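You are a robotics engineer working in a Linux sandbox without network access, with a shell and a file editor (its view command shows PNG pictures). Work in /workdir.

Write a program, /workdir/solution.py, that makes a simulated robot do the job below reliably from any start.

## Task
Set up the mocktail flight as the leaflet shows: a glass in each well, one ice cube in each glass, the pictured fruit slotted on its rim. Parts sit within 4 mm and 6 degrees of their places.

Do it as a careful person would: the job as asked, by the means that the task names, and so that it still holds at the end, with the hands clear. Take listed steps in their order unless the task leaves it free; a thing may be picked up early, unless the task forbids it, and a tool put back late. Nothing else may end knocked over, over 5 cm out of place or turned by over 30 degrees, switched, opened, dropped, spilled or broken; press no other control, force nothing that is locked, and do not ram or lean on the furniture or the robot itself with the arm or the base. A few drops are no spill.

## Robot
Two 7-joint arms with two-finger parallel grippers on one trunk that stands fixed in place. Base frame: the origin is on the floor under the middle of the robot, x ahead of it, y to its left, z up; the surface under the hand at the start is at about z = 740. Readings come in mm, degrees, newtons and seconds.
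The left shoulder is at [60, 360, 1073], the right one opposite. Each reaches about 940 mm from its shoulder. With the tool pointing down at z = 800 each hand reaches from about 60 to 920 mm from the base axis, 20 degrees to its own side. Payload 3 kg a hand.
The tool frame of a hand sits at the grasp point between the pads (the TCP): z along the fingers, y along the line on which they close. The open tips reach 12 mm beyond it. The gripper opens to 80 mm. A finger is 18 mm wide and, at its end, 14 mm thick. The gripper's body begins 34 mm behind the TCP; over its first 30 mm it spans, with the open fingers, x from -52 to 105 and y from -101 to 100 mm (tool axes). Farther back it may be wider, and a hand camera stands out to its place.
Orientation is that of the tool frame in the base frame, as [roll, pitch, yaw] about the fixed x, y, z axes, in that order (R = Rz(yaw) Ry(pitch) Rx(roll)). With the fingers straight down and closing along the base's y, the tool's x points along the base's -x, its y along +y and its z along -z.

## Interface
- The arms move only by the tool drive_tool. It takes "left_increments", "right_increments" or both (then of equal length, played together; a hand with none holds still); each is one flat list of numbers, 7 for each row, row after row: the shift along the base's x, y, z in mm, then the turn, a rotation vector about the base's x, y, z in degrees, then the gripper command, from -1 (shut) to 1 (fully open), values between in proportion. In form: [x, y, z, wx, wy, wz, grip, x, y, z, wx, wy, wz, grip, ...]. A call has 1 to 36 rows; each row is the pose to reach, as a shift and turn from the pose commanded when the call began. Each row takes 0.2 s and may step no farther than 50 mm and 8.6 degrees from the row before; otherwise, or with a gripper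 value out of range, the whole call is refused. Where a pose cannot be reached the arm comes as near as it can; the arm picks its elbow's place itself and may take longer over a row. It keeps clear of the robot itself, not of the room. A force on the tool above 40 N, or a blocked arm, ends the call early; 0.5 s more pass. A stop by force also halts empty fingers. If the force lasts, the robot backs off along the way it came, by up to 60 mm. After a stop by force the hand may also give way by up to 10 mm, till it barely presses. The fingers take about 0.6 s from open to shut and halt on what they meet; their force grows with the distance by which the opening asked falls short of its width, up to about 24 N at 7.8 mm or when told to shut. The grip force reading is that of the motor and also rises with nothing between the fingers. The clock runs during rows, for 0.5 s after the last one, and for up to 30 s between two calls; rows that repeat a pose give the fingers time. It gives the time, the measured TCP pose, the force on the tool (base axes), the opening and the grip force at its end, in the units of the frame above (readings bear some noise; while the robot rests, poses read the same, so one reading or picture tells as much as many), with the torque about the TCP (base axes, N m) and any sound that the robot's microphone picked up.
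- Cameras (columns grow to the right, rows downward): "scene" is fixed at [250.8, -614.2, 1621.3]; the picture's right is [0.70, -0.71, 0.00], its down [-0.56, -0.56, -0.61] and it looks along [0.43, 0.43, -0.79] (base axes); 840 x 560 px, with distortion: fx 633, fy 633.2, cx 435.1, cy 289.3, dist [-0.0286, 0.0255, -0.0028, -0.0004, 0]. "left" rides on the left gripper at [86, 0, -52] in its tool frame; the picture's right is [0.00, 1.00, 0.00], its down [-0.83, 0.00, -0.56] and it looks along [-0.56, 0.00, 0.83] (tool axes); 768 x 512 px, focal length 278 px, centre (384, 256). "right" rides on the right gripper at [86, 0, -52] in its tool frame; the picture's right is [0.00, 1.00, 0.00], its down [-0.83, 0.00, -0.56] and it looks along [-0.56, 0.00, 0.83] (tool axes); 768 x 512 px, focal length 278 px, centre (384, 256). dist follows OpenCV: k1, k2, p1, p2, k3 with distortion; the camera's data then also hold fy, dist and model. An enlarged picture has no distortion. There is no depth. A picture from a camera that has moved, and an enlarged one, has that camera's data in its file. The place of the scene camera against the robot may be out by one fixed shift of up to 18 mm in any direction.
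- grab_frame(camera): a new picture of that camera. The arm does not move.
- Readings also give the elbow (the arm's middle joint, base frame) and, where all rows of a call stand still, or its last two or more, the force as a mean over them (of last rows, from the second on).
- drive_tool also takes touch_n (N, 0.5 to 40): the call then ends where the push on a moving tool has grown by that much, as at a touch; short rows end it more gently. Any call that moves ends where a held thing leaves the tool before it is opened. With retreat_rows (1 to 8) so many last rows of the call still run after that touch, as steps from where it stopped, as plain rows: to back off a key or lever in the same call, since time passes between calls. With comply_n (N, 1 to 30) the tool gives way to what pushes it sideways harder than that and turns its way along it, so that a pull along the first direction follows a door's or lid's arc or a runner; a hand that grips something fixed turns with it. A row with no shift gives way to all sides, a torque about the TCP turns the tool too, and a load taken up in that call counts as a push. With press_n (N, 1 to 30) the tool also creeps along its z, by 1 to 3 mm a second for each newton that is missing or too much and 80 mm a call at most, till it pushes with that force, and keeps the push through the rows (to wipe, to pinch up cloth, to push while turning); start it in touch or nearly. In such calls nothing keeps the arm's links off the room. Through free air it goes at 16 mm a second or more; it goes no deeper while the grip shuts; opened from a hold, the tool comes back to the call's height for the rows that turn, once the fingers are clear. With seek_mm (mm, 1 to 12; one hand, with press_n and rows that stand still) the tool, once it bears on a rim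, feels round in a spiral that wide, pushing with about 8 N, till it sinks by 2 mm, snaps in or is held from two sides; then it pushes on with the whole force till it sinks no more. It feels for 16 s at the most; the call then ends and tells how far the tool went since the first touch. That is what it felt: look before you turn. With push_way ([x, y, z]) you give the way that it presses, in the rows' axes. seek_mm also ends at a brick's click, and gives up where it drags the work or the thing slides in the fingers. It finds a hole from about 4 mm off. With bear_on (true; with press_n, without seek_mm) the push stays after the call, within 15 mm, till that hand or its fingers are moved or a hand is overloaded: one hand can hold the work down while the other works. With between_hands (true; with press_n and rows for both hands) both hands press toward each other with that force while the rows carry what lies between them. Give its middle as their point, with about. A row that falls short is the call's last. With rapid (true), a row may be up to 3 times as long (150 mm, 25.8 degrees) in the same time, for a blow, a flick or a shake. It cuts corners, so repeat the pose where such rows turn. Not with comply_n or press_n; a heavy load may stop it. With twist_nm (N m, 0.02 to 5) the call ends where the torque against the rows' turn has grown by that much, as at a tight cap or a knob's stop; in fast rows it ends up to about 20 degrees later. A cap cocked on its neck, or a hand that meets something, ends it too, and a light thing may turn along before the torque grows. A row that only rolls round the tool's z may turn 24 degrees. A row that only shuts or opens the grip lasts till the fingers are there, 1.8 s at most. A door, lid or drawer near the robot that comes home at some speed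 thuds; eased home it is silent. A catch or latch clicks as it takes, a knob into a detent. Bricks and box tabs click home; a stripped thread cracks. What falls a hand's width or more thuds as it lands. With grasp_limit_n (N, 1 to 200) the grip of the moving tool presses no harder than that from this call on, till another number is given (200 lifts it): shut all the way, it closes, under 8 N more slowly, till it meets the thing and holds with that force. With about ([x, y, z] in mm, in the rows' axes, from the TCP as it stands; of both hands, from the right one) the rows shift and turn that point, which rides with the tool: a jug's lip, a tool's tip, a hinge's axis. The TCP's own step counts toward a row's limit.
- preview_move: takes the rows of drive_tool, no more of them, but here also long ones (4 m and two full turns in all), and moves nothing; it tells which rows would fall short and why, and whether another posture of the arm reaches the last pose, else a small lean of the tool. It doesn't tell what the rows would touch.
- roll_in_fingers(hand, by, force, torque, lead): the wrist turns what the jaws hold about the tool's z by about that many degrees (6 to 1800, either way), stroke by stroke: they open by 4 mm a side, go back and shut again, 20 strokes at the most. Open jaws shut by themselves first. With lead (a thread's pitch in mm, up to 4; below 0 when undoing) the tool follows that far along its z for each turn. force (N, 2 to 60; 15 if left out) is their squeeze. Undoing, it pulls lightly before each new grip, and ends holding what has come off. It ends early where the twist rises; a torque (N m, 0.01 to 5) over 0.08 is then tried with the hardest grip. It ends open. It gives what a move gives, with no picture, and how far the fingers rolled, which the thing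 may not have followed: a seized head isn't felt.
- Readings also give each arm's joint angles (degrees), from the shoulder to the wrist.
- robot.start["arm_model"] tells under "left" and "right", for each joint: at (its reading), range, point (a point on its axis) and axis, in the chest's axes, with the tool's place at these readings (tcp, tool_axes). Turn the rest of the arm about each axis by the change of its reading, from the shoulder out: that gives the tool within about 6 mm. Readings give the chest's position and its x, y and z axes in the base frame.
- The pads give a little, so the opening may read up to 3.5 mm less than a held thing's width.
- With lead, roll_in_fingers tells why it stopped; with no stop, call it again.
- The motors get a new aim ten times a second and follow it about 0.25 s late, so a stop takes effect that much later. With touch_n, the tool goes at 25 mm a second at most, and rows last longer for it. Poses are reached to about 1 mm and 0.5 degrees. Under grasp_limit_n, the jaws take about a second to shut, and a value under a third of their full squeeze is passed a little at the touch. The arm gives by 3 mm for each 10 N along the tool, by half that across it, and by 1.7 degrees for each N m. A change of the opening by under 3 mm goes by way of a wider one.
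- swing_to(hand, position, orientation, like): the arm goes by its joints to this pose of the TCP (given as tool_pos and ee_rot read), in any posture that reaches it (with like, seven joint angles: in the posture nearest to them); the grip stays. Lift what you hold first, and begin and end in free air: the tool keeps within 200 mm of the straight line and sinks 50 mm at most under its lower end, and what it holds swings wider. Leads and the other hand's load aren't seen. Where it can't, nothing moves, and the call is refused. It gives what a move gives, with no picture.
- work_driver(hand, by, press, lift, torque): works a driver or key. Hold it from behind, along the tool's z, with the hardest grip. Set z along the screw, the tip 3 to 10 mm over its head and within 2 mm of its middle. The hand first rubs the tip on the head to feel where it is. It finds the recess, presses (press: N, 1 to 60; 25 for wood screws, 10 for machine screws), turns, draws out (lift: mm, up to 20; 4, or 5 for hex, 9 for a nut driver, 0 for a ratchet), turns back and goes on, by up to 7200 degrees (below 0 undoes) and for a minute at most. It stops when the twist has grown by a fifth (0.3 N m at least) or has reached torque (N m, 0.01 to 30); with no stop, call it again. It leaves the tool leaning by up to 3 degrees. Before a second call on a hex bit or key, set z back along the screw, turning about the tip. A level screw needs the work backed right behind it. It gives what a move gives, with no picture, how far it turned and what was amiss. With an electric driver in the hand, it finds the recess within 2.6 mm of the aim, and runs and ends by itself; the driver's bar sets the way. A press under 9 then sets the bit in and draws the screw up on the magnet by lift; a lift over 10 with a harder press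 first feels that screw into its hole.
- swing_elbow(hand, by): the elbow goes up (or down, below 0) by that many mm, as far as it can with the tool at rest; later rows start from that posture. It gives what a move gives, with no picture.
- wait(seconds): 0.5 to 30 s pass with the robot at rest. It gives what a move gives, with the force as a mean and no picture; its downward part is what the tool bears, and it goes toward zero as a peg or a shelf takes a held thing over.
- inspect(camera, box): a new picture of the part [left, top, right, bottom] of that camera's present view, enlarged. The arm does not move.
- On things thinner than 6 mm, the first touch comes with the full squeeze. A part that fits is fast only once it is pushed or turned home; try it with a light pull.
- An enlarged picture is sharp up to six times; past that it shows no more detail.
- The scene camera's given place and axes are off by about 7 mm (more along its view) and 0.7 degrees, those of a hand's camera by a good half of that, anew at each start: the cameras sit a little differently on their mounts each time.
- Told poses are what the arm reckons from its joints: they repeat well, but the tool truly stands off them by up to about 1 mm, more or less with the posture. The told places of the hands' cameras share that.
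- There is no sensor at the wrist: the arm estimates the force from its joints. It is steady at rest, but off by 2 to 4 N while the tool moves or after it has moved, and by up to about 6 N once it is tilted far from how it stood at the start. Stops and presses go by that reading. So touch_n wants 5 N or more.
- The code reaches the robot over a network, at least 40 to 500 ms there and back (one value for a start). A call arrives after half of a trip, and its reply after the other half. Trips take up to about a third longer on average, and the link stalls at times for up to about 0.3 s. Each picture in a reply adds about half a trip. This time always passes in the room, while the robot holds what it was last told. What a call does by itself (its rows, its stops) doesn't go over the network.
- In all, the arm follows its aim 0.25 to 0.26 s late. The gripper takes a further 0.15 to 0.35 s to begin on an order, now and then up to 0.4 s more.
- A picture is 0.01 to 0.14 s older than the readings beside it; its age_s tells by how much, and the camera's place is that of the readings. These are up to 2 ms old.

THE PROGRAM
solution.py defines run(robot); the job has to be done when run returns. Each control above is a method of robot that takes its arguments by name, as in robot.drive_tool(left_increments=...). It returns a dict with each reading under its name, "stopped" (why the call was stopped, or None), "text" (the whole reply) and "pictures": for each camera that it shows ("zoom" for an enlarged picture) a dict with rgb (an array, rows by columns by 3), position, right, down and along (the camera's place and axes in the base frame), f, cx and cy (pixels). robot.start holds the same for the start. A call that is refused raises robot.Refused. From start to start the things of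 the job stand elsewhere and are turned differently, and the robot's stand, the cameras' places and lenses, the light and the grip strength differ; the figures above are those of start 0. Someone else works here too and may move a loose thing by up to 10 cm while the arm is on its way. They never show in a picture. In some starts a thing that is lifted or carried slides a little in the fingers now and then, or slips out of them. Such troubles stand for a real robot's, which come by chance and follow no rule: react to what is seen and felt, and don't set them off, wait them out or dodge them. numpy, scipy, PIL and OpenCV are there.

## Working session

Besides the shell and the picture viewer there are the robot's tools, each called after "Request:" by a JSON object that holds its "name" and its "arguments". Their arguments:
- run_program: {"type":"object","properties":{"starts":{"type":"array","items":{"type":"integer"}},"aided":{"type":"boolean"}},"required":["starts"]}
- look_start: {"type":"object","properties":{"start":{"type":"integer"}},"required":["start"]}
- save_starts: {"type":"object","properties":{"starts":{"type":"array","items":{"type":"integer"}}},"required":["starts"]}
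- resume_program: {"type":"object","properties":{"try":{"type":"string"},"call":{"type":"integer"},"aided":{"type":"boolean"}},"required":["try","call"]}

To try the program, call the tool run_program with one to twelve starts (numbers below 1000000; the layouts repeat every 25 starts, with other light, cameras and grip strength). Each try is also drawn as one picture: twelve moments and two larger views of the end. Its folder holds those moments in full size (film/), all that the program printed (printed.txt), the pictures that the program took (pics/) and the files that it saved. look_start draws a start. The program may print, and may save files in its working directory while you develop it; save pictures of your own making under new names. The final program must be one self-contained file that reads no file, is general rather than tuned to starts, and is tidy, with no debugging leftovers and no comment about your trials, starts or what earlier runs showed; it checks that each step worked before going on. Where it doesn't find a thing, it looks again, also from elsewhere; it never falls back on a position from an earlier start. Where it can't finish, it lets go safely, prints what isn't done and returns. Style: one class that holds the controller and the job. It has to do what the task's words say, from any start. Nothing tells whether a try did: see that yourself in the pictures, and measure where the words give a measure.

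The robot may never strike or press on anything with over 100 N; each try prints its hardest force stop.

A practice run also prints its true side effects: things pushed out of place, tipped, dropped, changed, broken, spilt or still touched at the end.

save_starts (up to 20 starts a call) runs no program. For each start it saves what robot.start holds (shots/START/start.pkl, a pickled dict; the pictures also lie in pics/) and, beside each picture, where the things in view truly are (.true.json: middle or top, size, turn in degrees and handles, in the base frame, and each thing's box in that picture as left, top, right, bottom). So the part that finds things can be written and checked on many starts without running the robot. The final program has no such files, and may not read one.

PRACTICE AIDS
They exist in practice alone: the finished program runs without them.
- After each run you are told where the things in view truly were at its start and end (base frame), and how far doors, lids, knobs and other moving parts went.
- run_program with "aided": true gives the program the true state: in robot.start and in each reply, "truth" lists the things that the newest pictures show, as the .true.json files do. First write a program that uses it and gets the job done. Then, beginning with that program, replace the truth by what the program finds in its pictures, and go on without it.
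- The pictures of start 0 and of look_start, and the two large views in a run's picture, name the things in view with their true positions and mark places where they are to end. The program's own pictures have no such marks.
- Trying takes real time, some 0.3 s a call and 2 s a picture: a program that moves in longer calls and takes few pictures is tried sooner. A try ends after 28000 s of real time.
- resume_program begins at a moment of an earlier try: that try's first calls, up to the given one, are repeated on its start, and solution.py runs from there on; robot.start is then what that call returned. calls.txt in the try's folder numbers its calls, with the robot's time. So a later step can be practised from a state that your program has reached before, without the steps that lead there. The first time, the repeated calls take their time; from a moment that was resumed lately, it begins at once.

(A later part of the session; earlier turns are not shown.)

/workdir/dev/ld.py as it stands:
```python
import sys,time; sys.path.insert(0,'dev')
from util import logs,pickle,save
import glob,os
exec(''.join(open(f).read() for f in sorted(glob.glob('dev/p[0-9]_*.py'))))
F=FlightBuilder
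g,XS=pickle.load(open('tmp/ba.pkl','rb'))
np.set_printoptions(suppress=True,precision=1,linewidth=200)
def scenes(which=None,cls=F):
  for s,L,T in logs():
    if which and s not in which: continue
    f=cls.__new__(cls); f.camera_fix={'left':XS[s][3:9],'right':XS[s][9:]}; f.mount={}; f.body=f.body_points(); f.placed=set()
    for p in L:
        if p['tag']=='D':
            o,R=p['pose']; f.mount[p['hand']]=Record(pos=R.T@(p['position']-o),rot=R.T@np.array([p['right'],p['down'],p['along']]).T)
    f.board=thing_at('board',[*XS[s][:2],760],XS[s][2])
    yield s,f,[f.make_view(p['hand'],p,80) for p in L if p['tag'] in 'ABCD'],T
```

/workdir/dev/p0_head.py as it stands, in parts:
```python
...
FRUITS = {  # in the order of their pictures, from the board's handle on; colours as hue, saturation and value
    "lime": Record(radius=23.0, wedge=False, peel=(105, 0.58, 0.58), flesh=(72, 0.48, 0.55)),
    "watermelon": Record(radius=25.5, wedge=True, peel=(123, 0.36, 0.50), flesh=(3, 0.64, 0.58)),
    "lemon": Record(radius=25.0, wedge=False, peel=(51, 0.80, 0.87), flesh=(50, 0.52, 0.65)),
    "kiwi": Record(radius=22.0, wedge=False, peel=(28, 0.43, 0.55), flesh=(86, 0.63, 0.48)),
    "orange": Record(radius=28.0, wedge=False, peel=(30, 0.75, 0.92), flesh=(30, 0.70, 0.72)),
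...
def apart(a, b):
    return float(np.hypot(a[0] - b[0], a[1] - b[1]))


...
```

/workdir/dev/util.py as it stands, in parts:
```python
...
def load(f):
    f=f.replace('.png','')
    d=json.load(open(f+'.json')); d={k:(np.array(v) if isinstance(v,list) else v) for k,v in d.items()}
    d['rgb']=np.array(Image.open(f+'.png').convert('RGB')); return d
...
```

```bash
cd /workdir && ls runs/009_start4 runs/009_start4/film | head -40; ls runs; cat runs/009_start4/dbg.txt | cut -c1-170 | head -150
```

```text
runs/009_start4:
calls.txt
dbg.txt
film
film.png
log.pkl
pics
printed.txt
solution.py

runs/009_start4/film:
00_0s.png
01_45s.png
02_97s.png
03_143s.png
04_208s.png
05_282s.png
06_427s.png
07_545s.png
08_748s.png
09_1030s.png
10_1142s.png
11_1300s.png
002_start1
003_start0
005_start0
006_start0
007_start0
008_start10
008_start12
008_start13
008_start2
008_start26
008_start3
008_start4
008_start5
008_start6
008_start7
008_start8
008_start9
009_start0
009_start10
009_start4
009_start7
23 t49 PICK glass [661.  18. 815.] right h6 t29 rise-4 c0.0
  25 spot glass q0.88 s1.00 [660.8  19.7 815. ] y-1.2 l0.0 moved[-0.1  2.1  0. ] ERR[-1.2  1.7  0.5] y0 tilt0
  w51.4 q[-15.  59.  57. 100. -94.  48. -96.]
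  31 look_at_load glass q0.97 s0.74 [ 828.9 -292.7  850.4] y-23.8 l1.6 moved[ 1.9 -0.5  1.3] ERR[-1.   1.9  1. ] y0 tilt0
  31 check_board board q0.74 s0.21 [867.3 -75.7 760. ] y84.8 l0.0 moved[-0.5  1.7 -0. ] ERR[-2.1  2.  -0. ] y-0 tilt0
  33 let go at [ 827.2 -293.3  823.6] F[1.1, -1.2, 2.0] stop True q[-31.  64.  50.  85. -91.  45. -99.]
  37 inspect_place glass q0.76 s1.00 [ 827.7 -291.   827. ] y-6.3 l0.0 moved[-0.7  2.1  0. ] ERR[-1.3  2.   0.5] y-0 tilt0
37 t100 PICK glass [578.  17. 815.] right h6 t29 rise-4 c0.0
  39 spot glass q0.79 s1.00 [577.6  18.5 815. ] y-1.2 l0.0 moved[-0.9  1.9  0. ] ERR[-1.4  1.5  0.5] y-0 tilt0
  w51.1 q[-18.  51.  60. 115. -97.  48. -85.]
  45 look_at_load glass q0.93 s0.70 [ 837.2 -203.3  849.9] y-18.0 l1.3 moved[ 2.3 -0.4  1.1] ERR[-0.7  1.9  0.4] y-0 tilt0
  45 check_board board q0.73 s0.31 [867.8 -76.4 760. ] y84.7 l0.0 moved[ 0.5 -0.7 -0. ] ERR[-1.7  1.3 -0. ] y-0 tilt0
  47 let go at [ 834.6 -205.7  823.3] F[-0.4, 0.0, 1.7] stop True q[ -22.   67.   50.   78.  -89.   47. -103.]
  51 inspect_place glass q0.71 s1.00 [ 835.  -203.8  827. ] y-6.4 l0.0 moved[-1.6  2.3  0. ] ERR[-2.   2.2  0.5] y-0 tilt0
51 t129 PICK glass [583. 254. 815.] right h24 t29 rise-4 c0.0
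  53 spot glass q0.86 s1.00 [582.1 256.5 815. ] y-1.2 l0.0 moved[-0.8  2.2  0. ]
  w51.1 q[  15.   72.   58.   74.  -92.   53. -110.]
  59 look_at_load glass q0.98 s0.74 [ 844.7 -116.8  849.1] y-11.9 l1.7 moved[ 1.4 -0.6  0.6]
  59 check_board board q0.90 s0.31 [867.7 -76.1 760. ] y84.6 l0.0 moved[-0.1  0.3 -0. ] ERR[-1.9  1.5 -0. ] y-0 tilt0
  61 let go at [ 844.6 -118.2  823.4] F[1.4, -1.8, 4.3] stop False q[ -12.   72.   50.   68.  -88.   49. -107.]
  65 inspect_place glass q0.78 s1.00 [ 844.8 -117.2  827. ] y-6.7 l0.0 moved[0.2 0.9 0. ]
65 t159 PICK glass [733. 268. 815.] left h12 t42 rise-4 c0.4
  68 spot glass q0.62 s1.00 [733.6 268.6 815. ] y-1.0 l0.0 moved[0.9 0.2 0. ] ERR[-0.4 -1.4  0.5] y-0 tilt0
  w51.8 q[ -44.   54.   56.  111. -119.   41.  -82.]
  74 look_at_load glass q0.96 s0.69 [853.1 -32.8 850.9] y-23.8 l0.3 moved[ 1.4 -0.7  2.2] ERR[-1.1 -1.9  2.4] y0 tilt0
  74 check_board board q0.78 s0.37 [867.8 -78.9 760. ] y84.6 l0.0 moved[ 0.1 -2.8  0. ] ERR[-1.7 -1.3 -0. ] y-0 tilt0
  76 let go at [852.5 -32.6 823.5] F[-0.8, 3.4, 0.1] stop True q[  -0.   89.   60.   48.  -93.   31. -143.]
  80 inspect_place glass q0.70 s1.00 [851.2 -33.9 827. ] y-6.5 l0.0 moved[-1.8 -0.5  0. ] ERR[-1.8 -0.9  0.5] y0 tilt0
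80 t192 PICK glass [622. 336. 815.] left h-12 t29 rise-4 c0.0
  82 spot glass q0.55 s1.00 [622.5 335.2 815. ] y-1.1 l0.0 moved[ 0.3 -1.1  0. ] ERR[-0.5 -1.8  0.5] y-0 tilt0
** glass for well 5: the glass is not where it was
103 t240 PICK glass [622. 335. 815.] left h-12 t29 rise-4 c0.0
  105 spot glass q0.57 s1.00 [622.3 335.2 815. ] y-1.0 l0.0 moved[ 0.2 -0.3  0. ] ERR[-0.7 -1.8  0.5] y-0 tilt0
** glass for well 5: the glass is not where it was
126 t305 PICK glass [696. 440. 815.] left h0 t29 rise-4 c0.0
  128 spot glass q0.64 s1.00 [696.8 439.4 815. ] y-1.0 l0.0 moved[ 0.6 -0.8  0. ] ERR[-1.2 -2.6  0.5] y0 tilt0
  w51.1 q[ -65.   52.   56.  115.  -92.   25. -129.]
  134 look_at_load glass q1.00 s0.71 [861.6  54.  850.8] y-18.0 l1.7 moved[ 2.1 -0.8  2. ] ERR[-1.1 -2.9  1.3] y-0 tilt0
  134 check_board board q0.76 s0.27 [867.7 -78.5 760. ] y84.6 l0.0 moved[ 0.1 -1.5 -0. ] ERR[-1.8 -0.8  0. ] y-0 tilt0
  136 let go at [859.9  55.  824.3] F[2.0, 2.1, -0.4] stop True q[  -7.   81.   55.   56.  -80.   43. -147.]
  140 inspect_place glass q0.68 s1.00 [859.9  55.3 827. ] y-6.8 l0.0 moved[-1.4  0.6  0. ] ERR[-2.1 -1.7  0.5] y-0 tilt0
140 t353 PICK glass [622. 337. 815.] left h-12 t29 rise-4 c0.0
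  142 spot glass q0.56 s1.00 [622.3 335.2 815. ] y-1.1 l0.0 moved[ 0.1 -1.3  0. ] ERR[-0.7 -1.8  0.5] y-0 tilt0
** glass for well 6: the glass is not where it was
163 t397 PICK glass [622. 336. 815.] left h-12 t29 rise-4 c0.0
  165 spot glass q0.54 s1.00 [622.4 335.1 815. ] y-1.0 l0.0 moved[-0.1 -1.1  0. ] ERR[-0.6 -1.9  0.5] y-0 tilt0
** glass for well 6: the glass is not where it was
186 t466 PICK glass [623. 337. 815.] left h-12 t29 rise-4 c0.0
  188 spot glass q0.59 s1.00 [622.4 335.3 815. ] y-1.1 l0.0 moved[-0.1 -1.3  0. ] ERR[-0.6 -1.7  0.5] y-0 tilt0
** glass for well 6: the glass is not where it was
209 t524 PICK cube [ 852. -544.  750.] right h-23 t29 rise10 c0.0
  212 spot cube q0.79 s1.00 [ 852.4 -542.9  750. ] y-24.5 l0.0 moved[ 0.8  1.  -0. ] ERR[-1.6  2.1 -0. ] y-0 tilt0
  214 spot cube q0.78 s1.00 [ 852.2 -542.6  750. ] y-24.8 l0.0 moved[-0.3  0.3 -0. ] ERR[-1.8  2.4 -0. ] y-1 tilt0
  w21.8 q[ -44.   73.   47.   71.  -82.   37. -127.]
  220 look_at_load cube q1.00 s0.46 [ 828.5 -292.1  847.3] y-5.4 l3.2 moved[ 2.1 -0.3 -1.8] ERR[-2.5  1.9 -1.7] y-0 tilt0
  220 check_board board q0.59 s0.23 [868.3 -75.8 760. ] y84.5 l0.0 moved[ 0.4  1.2 -0. ] ERR[-1.3  1.9  0. ] y-1 tilt0
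  220 put_down glass q0.92 s0.45 [ 828.6 -291.2  827. ] y-5.6 l0.0 moved[0.4 1.7 0. ] ERR[-0.4  1.8  0.5] y-0 tilt0
  222 let go at [ 825.9 -291.8  842.3] F[0.7, 0.1, 0.4] stop False q[ -36.   64.   52.   88.  -90.   36. -118.]
  226 inspect_place cube q1.00 s1.00 [ 828.1 -291.4  773. ] y-5.9 l0.0 moved[-0.5 -0.1 -0. ] ERR[-1.9  1.6 -0. ] y0 tilt0
226 t574 PICK cube [ 559. -191.  750.] right h3 t24 rise10 c0.2
  228 spot cube q0.78 s1.00 [ 557.2 -189.9  750. ] y5.2 l0.0 moved[-1.7  0.9 -0. ] ERR[-1.8  2.1 -0. ] y-1 tilt0
  230 spot cube q0.78 s1.00 [ 557.  -189.8  750. ] y5.5 l0.0 moved[-0.2  0.1 -0. ] ERR[-2.   2.2 -0. ] y-1 tilt0
  w21.8 q[ -45.   46.   56.  133. -108.   33.  -89.]
  236 look_at_load cube q1.00 s0.45 [ 835.6 -203.7  846. ] y-5.3 l1.4 moved[ 0.3  0.1 -2.5] ERR[-3.4  2.3 -3. ] y1 tilt0
  236 check_board board q0.68 s0.39 [867.8 -76.1 760. ] y84.5 l0.0 moved[-0.5 -0.3 -0. ] ERR[-1.8  1.6 -0. ] y-0 tilt0
  236 put_down glass q0.90 s0.50 [ 836.4 -204.3  827. ] y-5.5 l0.0 moved[0.2 1.4 0. ] ERR[-0.6  1.7  0.5] y-0 tilt0
  238 let go at [ 835.3 -204.6  842.5] F[0.6, 0.1, 0.0] stop False q[ -25.   67.   53.   78.  -80.   45. -122.]
  242 inspect_place cube q0.77 s1.00 [ 836.  -200.3  773. ] y4.0 l0.0 moved[-0.4  3.9 -0. ] ERR[-1.   1.7 -1. ] y-4 tilt90
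242 t608 PICK cube [ 616. -523.  750.] right h-74 t29 rise10 c0.4
  244 spot cube q0.88 s1.00 [ 617.5 -523.   750. ] y17.1 l0.0 moved[ 1.2  0.4 -0. ] ERR[-0.5  1.  -0. ] y0 tilt0
  246 spot cube q0.78 s1.00 [ 617.7 -522.4  750. ] y16.8 l0.0 moved[ 0.2  0.6 -0. ] ERR[-0.3  1.6 -0. ] y-0 tilt0
  w21.8 q[-53.  40.  41. 120. -87.  46. -55.]
  252 look_at_load cube q1.00 s0.44 [ 844.  -116.3  846.1] y-5.7 l1.0 moved[ 1.  -0.2 -2.3] ERR[-3.   1.7 -2.9] y0 tilt0
  252 check_board board q0.71 s0.35 [867.5 -76.1 760. ] y84.5 l0.0 moved[-0.3 -0.  -0. ] ERR[-2.1  1.5 -0. ] y-0 tilt0
  252 put_down glass q0.97 s0.45 [ 845.8 -117.5  827. ] y-5.6 l0.0 moved[1.5 0.6 0. ]
  254 let go at [ 844.6 -117.8  841.9] F[1.0, -1.6, 2.1] stop False q[ -13.   70.   50.   70.  -84.   46. -116.]
  258 inspect_place cube q1.00 s1.00 [ 843.8 -114.6  773. ] y-4.5 l0.0 moved[-2.   2.9 -0. ] ERR[-2.2  1.4 -0. ] y-0 tilt0
258 t644 PICK cube [ 629. -449.  754.] right h-106 t29 rise18 c8.0
  260 spot cube q0.92 s1.00 [ 629.8 -449.4  754. ] y-15.9 l0.0 moved[ 0.8 -0.7 -0. ] ERR[-0.2  0.6 -0. ] y-1 tilt0
  262 spot cube q0.78 s1.00 [ 630.  -449.1  754. ] y-15.7 l0.0 moved[ 0.2  0.3 -0. ] ERR[-0.   0.9 -0. ] y-1 tilt0
  w21.8 q[-41.  43.  43. 111. -66.  66. -34.]
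  268 look_at_load cube q1.00 s0.58 [850.8 -27.7 843.3] y-5.4 l4.3 moved[-0.6  0.5 -5.4] ERR[-3.2  2.3 -3.7] y-0 tilt5
  268 check_board board q0.61 s0.45 [867.3 -75.8 760. ] y84.4 l0.0 moved[-0.2  0.4  0. ] ERR[-2.4  1.9 -0. ] y-1 tilt0
  268 put_down glass q0.95 s0.50 [852.2 -30.7 827. ] y-5.8 l0.0 moved[-0.5 -0.6  0. ] ERR[-0.8  2.3  0.5] y0 tilt0
  270 let go at [850.8 -30.8 842.3] F[-1.3, -0.8, 1.7] stop False q[  -1.   76.   50.   56.  -87.   49. -114.]
  274 inspect_place cube q1.00 s1.00 [849.1 -28.3 773. ] y-11.9 l0.0 moved[-3.1  2.4 -0. ] ERR[-1.9  1.7 -0. ] y0 tilt0
274 t682 PICK cube [ 609. -400.  754.] right h-75 t0 rise15 c7.1
  276 spot cube q0.78 s1.00 [ 609.4 -399.8  754. ] y16.2 l0.0 moved[ 0.4  0.1 -0. ]
  278 spot cube q0.76 s1.00 [ 609.8 -399.4  754. ] y16.2 l0.0 moved[ 0.4  0.4 -0. ]
  w21.8 q[-62.  48.  56. 122. -60.  45. -72.]
  284 look_at_load cube q1.00 s0.62 [692.8  62.2 765. ] y-0.1 l0.1 moved[-0.1  0.3 -4.6]
  286 let go at [694.6  59.5 771.2] F[-0.3, 0.0, 1.7] stop False q[   3.   79.   57.   62.  -62.   67. -124.]
  289 spot cube q0.76 s1.00 [692.3  61.9 750. ] y-1.9 l0.0 moved[-2.7  1.9 -0. ]
289 t717 PICK cube [692.  62. 750.] left h0 t29 rise10 c0.0
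  292 spot cube q0.88 s1.00 [693.1  58.8 750. ] y-2.1 l0.0 moved[ 0.8 -3.1 -0. ]
  294 spot cube q0.81 s1.00 [693.2  58.5 750. ] y-1.6 l0.0 moved[ 0.1 -0.3 -0. ]
  w21.8 q[-18.  60.  51. 100. -98.  43. -92.]
  300 look_at_load cube q1.00 s0.38 [860.8  55.1 846.5] y-5.6 l0.9 moved[ 1.1 -0.3 -2.1]
  300 check_board board q0.72 s0.38 [867.9 -78.6 760. ] y84.7 l0.0 moved[ 0.6 -2.8  0. ] ERR[-1.6 -0.9 -0. ] y-0 tilt0
  300 put_down glass q0.97 s0.41 [861.2  55.  827. ] y-5.4 l0.0 moved[-0.   0.4  0. ] ERR[-0.8 -2.   0.5] y-0 tilt0
  302 let go at [860.2  55.5 842.1] F[-0.3, 1.5, -0.4] stop False q[  -6.   78.   53.   57.  -81.   45. -132.]
  306 inspect_place cube q1.00 s1.00 [856.6  55.8 773. ] y-27.5 l0.0 moved[-4.5  0.7 -0. ]
306 t752 PICK cube [ 594. -358.  754.] right h-72 t0 rise15 c7.1
  309 spot cube q0.79 s1.00 [ 594.4 -357.8  754. ] y19.2 l0.0 moved[ 0.2  0.3 -0. ] ERR[-1.6  2.2 -0. ] y-1 tilt0
  311 spot cube q0.79 s1.00 [ 595.  -357.4  754. ] y18.0 l0.0 moved[ 0.6  0.5 -0. ] ERR[-1.   2.6 -0. ] y-2 tilt0
  w21.8 q[-60.  48.  58. 125. -62.  46. -68.]
  317 look_at_load cube q1.00 s0.59 [693.3  62.4 767.8] y0.2 l1.1 moved[ 0.4  0.7 -2. ] ERR[-4.7  2.4 -2.2] y0 tilt0
  319 let go at [695.1  59.9 769.1] F[2.1, 1.0, 1.1] stop False q[   3.   80.   58.   60.  -62.   69. -125.]
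  322 spot cube q0.77 s1.00 [696.2  63.5 750. ] y-0.6 l0.0 moved[ 1.2  3.5 -0. ] ERR[-2.8  1.5 -0. ] y0 tilt0
322 t789 PICK cube [696.  63. 750.] left h0 t29 rise10 c0.0
  325 spot cube q0.92 s1.00 [697.3  60.  750. ] y-1.4 l0.0 moved[ 1.  -3.4 -0. ] ERR[-1.7 -2.  -0. ] y-0 tilt0
  327 spot cube q0.78 s1.00 [697.2  59.7 750. ] y-0.7 l0.0 moved[-0.1 -0.4 -0. ] ERR[-1.8 -2.3 -0. ] y0 tilt0
  w21.8 q[-19.  61.  52.  99. -98.  43. -94.]
  333 look_at_load cube q1.00 s0.41 [868.8 139.8 845.1] y-4.9 l2.3 moved[ 0.5 -0.  -3.6] ERR[-2.2 -2.2 -2.9] y0 tilt2
  333 check_board board q0.62 s0.23 [868.6 -79.1 760. ] y84.7 l0.0 moved[ 0.8 -0.6 -0. ] ERR[-0.8 -1.5 -0. ] y-0 tilt0
  333 put_down glass q0.22 s0.40 [868.5 143.6 827. ] y-5.3 l0.0 moved[-1.7  1.9 -0. ]
  335 let go at [869.  141.9 842.4] F[0.0, 2.6, -0.5] stop False q[ -17.   75.   55.   66.  -84.   41. -133.]
  339 inspect_place cube q0.64 s1.00 [868.4 139.3 773. ] y-5.1 l0.0 moved[-1.7 -2.4 -0. ] ERR[-2.6 -1.7 11. ] y-0 tilt0
339 t825 PICK watermelon [627. -90. 788.] right h-2 t29 rise16 c0.0
  342 spot watermelon q0.97 s1.00 [626.3 -88.4 788. ] y-1.4 l0.0 moved[-0.5  1.2 -0. ] ERR[-1.7  1.6 -0. ] y-0 tilt0
  w48.5 q[ -34.   56.   64.  118. -103.   50.  -87.]
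  348 look_at_load watermelon q0.98 s0.85 [ 838.3 -185.8  862.7] y-5.8 l6.9 moved[-0.7 -2.2 -4.5] ERR[-2.7  1.4 -3.3] y0 tilt7
  348 check_board board q0.68 s0.47 [867.9 -76.5 760. ] y84.5 l0.0 moved[-0.7  2.6 -0. ] ERR[-1.7  1.2 -0. ] y-0 tilt0
  348 put_down glass q0.93 s0.50 [ 836.3 -204.4  827. ] y-5.6 l0.0 moved[-0.1  1.7  0. ] ERR[-0.7  1.6  0.5] y-0 tilt0
  350 let go at [ 839.1 -182.2  849.1] F[1.1, 1.7, -0.3] stop False q[ -29.   74.   62.   78.  -89.   45. -119.]
  354 inspect_place watermelon q0.99 s1.00 [ 838.3 -180.   827. ] y-8.2 l0.0 moved[-0.2  1.1  0. ] ERR[-1.7  2.   0. ] y-0 tilt0
354 t859 PICK lemon [ 694. -261.  788.] right h-2 t18 rise4 c0.9
  356 spot lemon q0.98 s1.00 [ 693.7 -260.2  788. ] y-1.5 l0.0 moved[-0.3  0.8 -0. ] ERR[-1.3  1.8 -0. ] y-1 tilt0
  w48.5 q[ -50.   61.   64.  112.  -88.   48. -119.]
  362 look_at_load lemon q0.99 s0.75 [844.6 -93.6 864.6] y-5.3 l1.4 moved[-0.8 -0.4 -2.4] ERR[-3.3  2.4 -2.4] y-0 tilt1
  362 check_board board q0.67 s0.40 [867.4 -75.9 760. ] y84.4 l0.0 moved[-0.5  0.6 -0. ] ERR[-2.3  1.8 -0. ] y-1 tilt0
  362 put_down glass q0.88 s0.60 [ 845.7 -117.3  827. ] y-5.7 l0.0 moved[1.5 0.5 0. ]
  364 let go at [848.7 -93.8 841.6] F[2.6, 0.2, 1.4] stop False q[  -7.   80.   62.   52.  -77.   63. -131.]
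  368 inspect_place lemon q0.59 s1.00 [849.2 -94.6 827. ] y-6.2 l0.0 moved[ 1.2 -0.6  0. ] ERR[-0.8  1.4  0. ] y6 tilt0
368 t889 PICK lime [698. -92. 788.] right h-2 t29 rise4 c0.2
  370 spot lime q0.98 s1.00 [698.  -89.3 788. ] y-1.4 l0.0 moved[-0.4  2.2 -0. ] ERR[-1.   1.7 -0. ] y-0 tilt0
  !374 right [697.9, -89.8, 828.9] w27.8 stopped in row 5 (right hand): the held thing left the tool; the commanded pose is now the measured one []
** lime for well 1: the right hand did not get there (stopped in row 5 (right hand): the held thing left the tool; the commanded pose is now the measured one)
394 t947 PICK lime [698. -89. 788.] right h-1 t29 rise4 c0.1
  397 spot lime q0.99 s1.00 [698.  -88.2 788. ] y-1.5 l0.0 moved[ 0.1  0.7 -0. ] ERR[-1.   1.8 -0. ] y-0 tilt0
  w44.4 q[ -29.   64.   62.  104. -103.   50.  -96.]
  403 look_at_load lime q0.97 s0.74 [ 828.8 -269.   863.4] y-6.0 l1.0 moved[ 0.3 -0.7 -3.1] ERR[-3.2  2.  -3.6] y-1 tilt0
  403 check_board board q0.66 s0.31 [868.  -76.1 760. ] y84.6 l0.0 moved[ 0.2  0.7 -0. ] ERR[-1.5  1.6 -0. ] y-0 tilt0
  403 put_down glass q0.90 s0.50 [ 828.8 -290.7  827. ] y-5.5 l0.0 moved[0.4 2.6 0. ] ERR[-0.2  2.3  0.5] y-0 tilt0
  405 let go at [ 831.2 -267.7  842.3] F[-0.2, -1.3, 2.1] stop False q[ -37.   72.   62.   84.  -93.   46. -123.]
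  409 inspect_place lime q1.00 s1.00 [ 830.2 -267.1  827. ] y-7.7 l0.0 moved[-0.8  0.3 -0. ] ERR[-1.8  1.9 -0. ] y0 tilt0
409 t999 PICK orange [ 623. -258.  788.] left h-2 t34 rise4 c1.4
  412 spot orange q0.99 s1.00 [ 623.6 -259.5  788. ] y-0.7 l0.0 moved[ 1.  -1.3 -0. ] ERR[-1.4 -1.5 -0. ] y0 tilt0
  w54.0 q[ 26.  77.  53.  56. -93.  62. -94.]
  418 look_at_load orange q0.95 s0.74 [862.3  78.7 863.1] y-4.5 l1.1 moved[-0.1  0.3 -3.3] ERR[-2.6 -2.2 -3.9] y0 tilt0
```

View /workdir/start0/pics/000_scene.png

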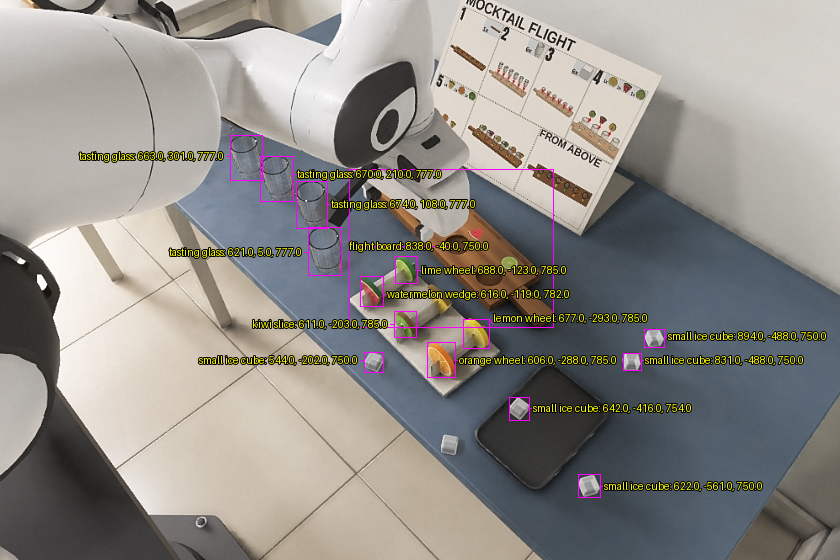

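View /workdir/runs/009_start4/film.png

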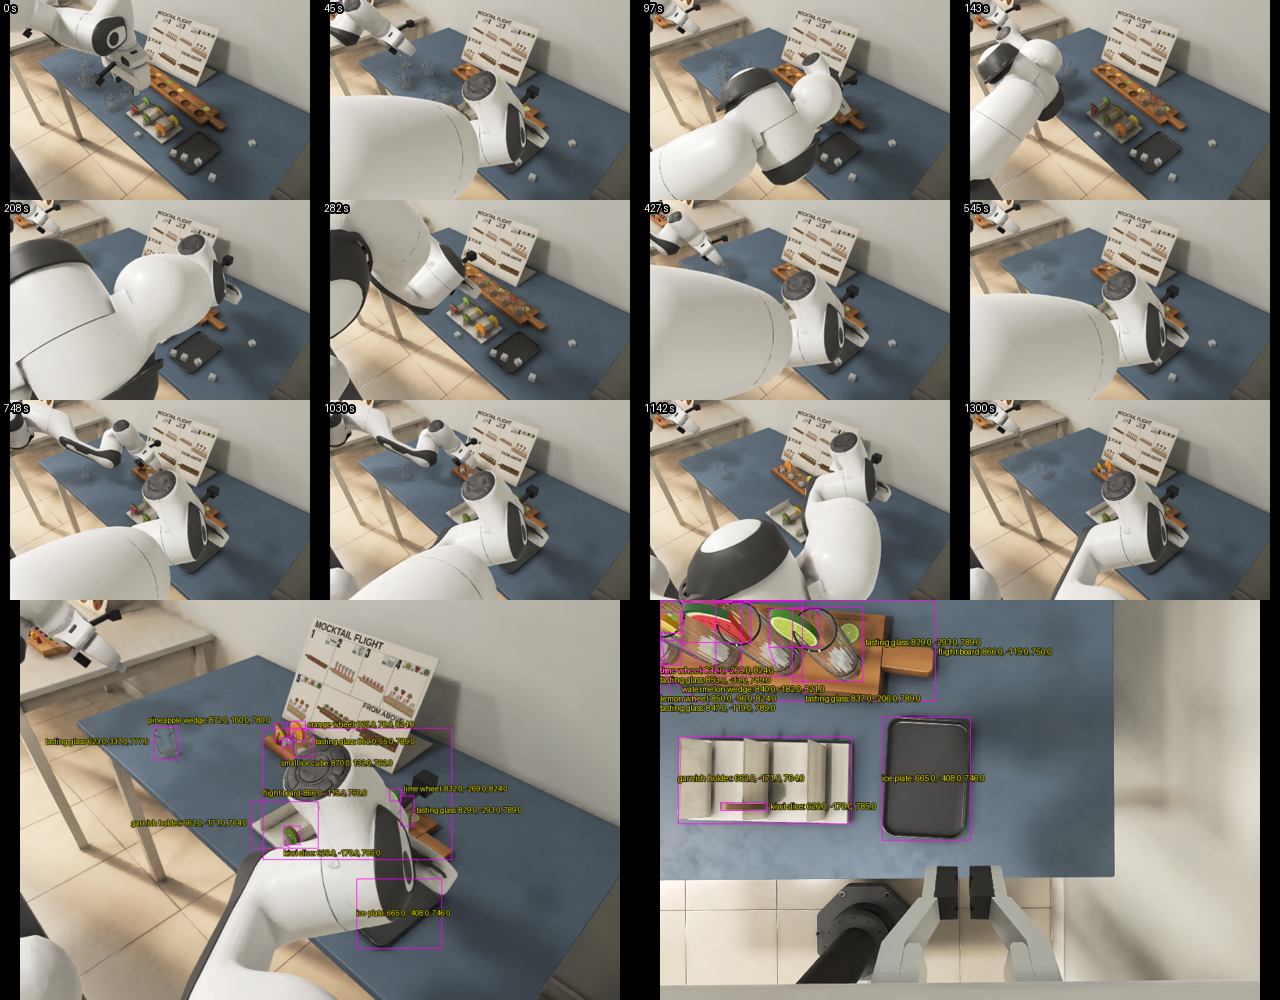

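```bash
cd /workdir && cat runs/009_start4/dbg.txt | cut -c1-170 | tail -n +150; grep -h "left the tool" runs/009_start*/dbg.txt | cut -c1-100; for s in 0 4 7 10; do echo $s; grep -c PICK runs/009_start$s/dbg.txt; done
```

```text
  418 look_at_load orange q0.95 s0.74 [862.3  78.7 863.1] y-4.5 l1.1 moved[-0.1  0.3 -3.3] ERR[-2.6 -2.2 -3.9] y0 tilt0
  418 check_board board q0.76 s0.32 [868.1 -79.  760. ] y84.7 l0.0 moved[ 0.  -2.9 -0. ] ERR[-1.4 -1.3 -0. ] y-0 tilt0
  418 put_down glass q0.91 s0.42 [861.2  55.  827. ] y-5.4 l0.0 moved[-0.2  0.8  0. ] ERR[-0.8 -2.   0.5] y-0 tilt0
  420 let go at [863.2  78.7 842.4] F[-0.7, 2.4, 0.1] stop False q[ -10.   77.   54.   62.  -86.   41. -129.]
  424 inspect_place orange q1.00 s1.00 [862.9  76.6 827. ] y-6.2 l0.0 moved[-0.4 -1.7  0. ] ERR[-2.1 -1.4  0. ] y-0 tilt0
424 t1036 PICK kiwi [ 625. -175.  788.] right h-1 t34 rise4 c0.1
  427 spot kiwi q1.00 s1.00 [ 625.2 -172.   788. ] y-1.0 l0.0 moved[ 0.2  2.7 -0. ] ERR[-1.8  1.  -0. ] y0 tilt0
** kiwi for well 4: the fingers missed the kiwi
450 t1096 PICK kiwi [ 626. -170.  788.] right h-1 t34 rise4 c0.1
  453 spot kiwi q0.97 s1.00 [ 625.2 -170.1  788. ] y-1.0 l0.0 moved[-0.3  0.3 -0. ] ERR[-1.8  1.9 -0. ] y-0 tilt0
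** kiwi for well 4: the fingers missed the kiwi
476 t1170 PICK kiwi [ 625. -171.  788.] right h0 t34 rise4 c0.1
  479 spot kiwi q0.99 s1.00 [ 625.2 -168.6  788. ] y-1.4 l0.0 moved[-0.   2.3 -0. ] ERR[-1.8  1.4 -0. ] y-0 tilt0
** kiwi for well 4: the fingers missed the kiwi
502 t1243 PICK pineapple [ 695. -172.  788.] left h-2 t29 rise16 c0.0
  504 spot pineapple q0.97 s1.00 [ 695.9 -174.1  788. ] y-1.4 l0.0 moved[ 0.5 -2.5 -0. ]
  w48.8 q[  13.   76.   57.   61.  -90.   59. -104.]
  510 look_at_load pineapple q0.99 s0.84 [872.  165.4 863.8] y-5.6 l3.3 moved[ 0.8  1.7 -2.9]
  510 check_board board q0.79 s0.22 [867.6 -78.9 760. ] y84.5 l0.0 moved[-0.4 -0.7  0. ] ERR[-2.  -1.3 -0. ] y-1 tilt0
  510 put_down glass q0.25 s0.45 [867.7 141.4 827. ] y-5.5 l0.0 moved[-2.2 -0.4  0. ]
  512 let go at [871.9 165.1 846.9] F[0.4, 1.2, -0.4] stop False q[ -21.   77.   59.   66.  -81.   44. -138.]
  516 inspect_place pineapple q0.59 s1.00 [870.7 158.8 827. ] y-5.8 l0.0 moved[-1.4 -6.4 -0. ]
  !374 right [697.9, -89.8, 828.9] w27.8 stopped in row 5 (right hand): the held thing left the tool
** lime for well 1: the right hand did not get there (stopped in row 5 (right hand): the held thing 
0
34
4
27
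7
38
10
0
```

```bash
cd /workdir && cat > tmp/m.py <<'E'
exec(open('dev/lg.py').read())
np.set_printoptions(precision=2)
for s in (0,4,7,10):
    L,E=pickle.load(open(f'runs/009_start{s}/log.pkl','rb'))
    st=pickle.loads(L[-1]['state']); print(s,st['camera_fix'])
    last={}
    for l in L:
        for t in l['truth'] or []:
            if 'glass' in t['name'] or 'cube' in t['name']: continue
            c=np.array(t['centre'])
            if t['name'] in last and np.linalg.norm(c-last[t['name']])>6 and not any(k in t['name'] for k in FRUITS): print('  ',l['n'],t['name'],last[t['name']],c)
            last[t['name']]=c
    # untouched glasses/cubes on table: list distinct resting places with first/last seen
    P=[]
    for l in L:
        for t in l['truth'] or []:
            if ('glass' in t['name'] or 'cube' in t['name']) and t['centre'][2]<780 and not (t['centre'][0]>790 and abs(t['centre'][1])<330):
                for p in P:
                    if p[0]==t['name'] and apart(p[1],t['centre'])<5: p[3]=l['n']; break
                else: P.append([t['name'],t['centre'],l['n'],l['n'],t['tilt']])
    print('  late:',[(p[0][-5:],p[1],p[2],p[3],p[4]) for p in P if p[2]>25])
E
OMP_NUM_THREADS=1 python3 tmp/m.py
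```

```text
0 {'right': array([-2.94, -0.14, -0.94, -0.37,  0.04, -0.37]), 'left': array([-5.78,  2.07, -8.04, -0.33,  0.11, -0.13])}
  late: [('glass', [723.0, -149.0, 775.0], 162, 1042, 66), (' cube', [737.0, -215.0, 750.0], 292, 319, 0), (' cube', [734.0, -228.0, 750.0], 323, 350, 0), (' cube', [746.0, -206.0, 751.0], 323, 1042, 90), (' cube', [742.0, -229.0, 750.0], 354, 1042, 0), (' cube', [718.0, -231.0, 750.0], 354, 1042, 180)]
4 {'right': array([-2.86,  0.61, -4.46, -0.3 , -0.2 , -0.49]), 'left': array([-1.9 ,  5.61, -9.32, -0.24,  0.04,  0.13])}
  late: [(' cube', [698.0, 60.0, 770.0], 317, 327, 0)]
7 {'right': array([ 0.3 ,  3.23, -9.09,  0.15, -0.2 ,  0.26]), 'left': array([-1.22,  0.02,  0.1 ,  0.06, -0.09,  0.25])}
   33 flight board [863.   9. 750.] [855.  10. 750.]
  late: [(' cube', [753.0, 1.0, 771.0], 597, 607, 0)]
10 {'right': array([-3. ,  1. ,  4.5,  0. ,  0. ,  0. ]), 'left': array([ 3. , -3. , -1.5,  0. ,  0. ,  0. ])}
  late: []
```

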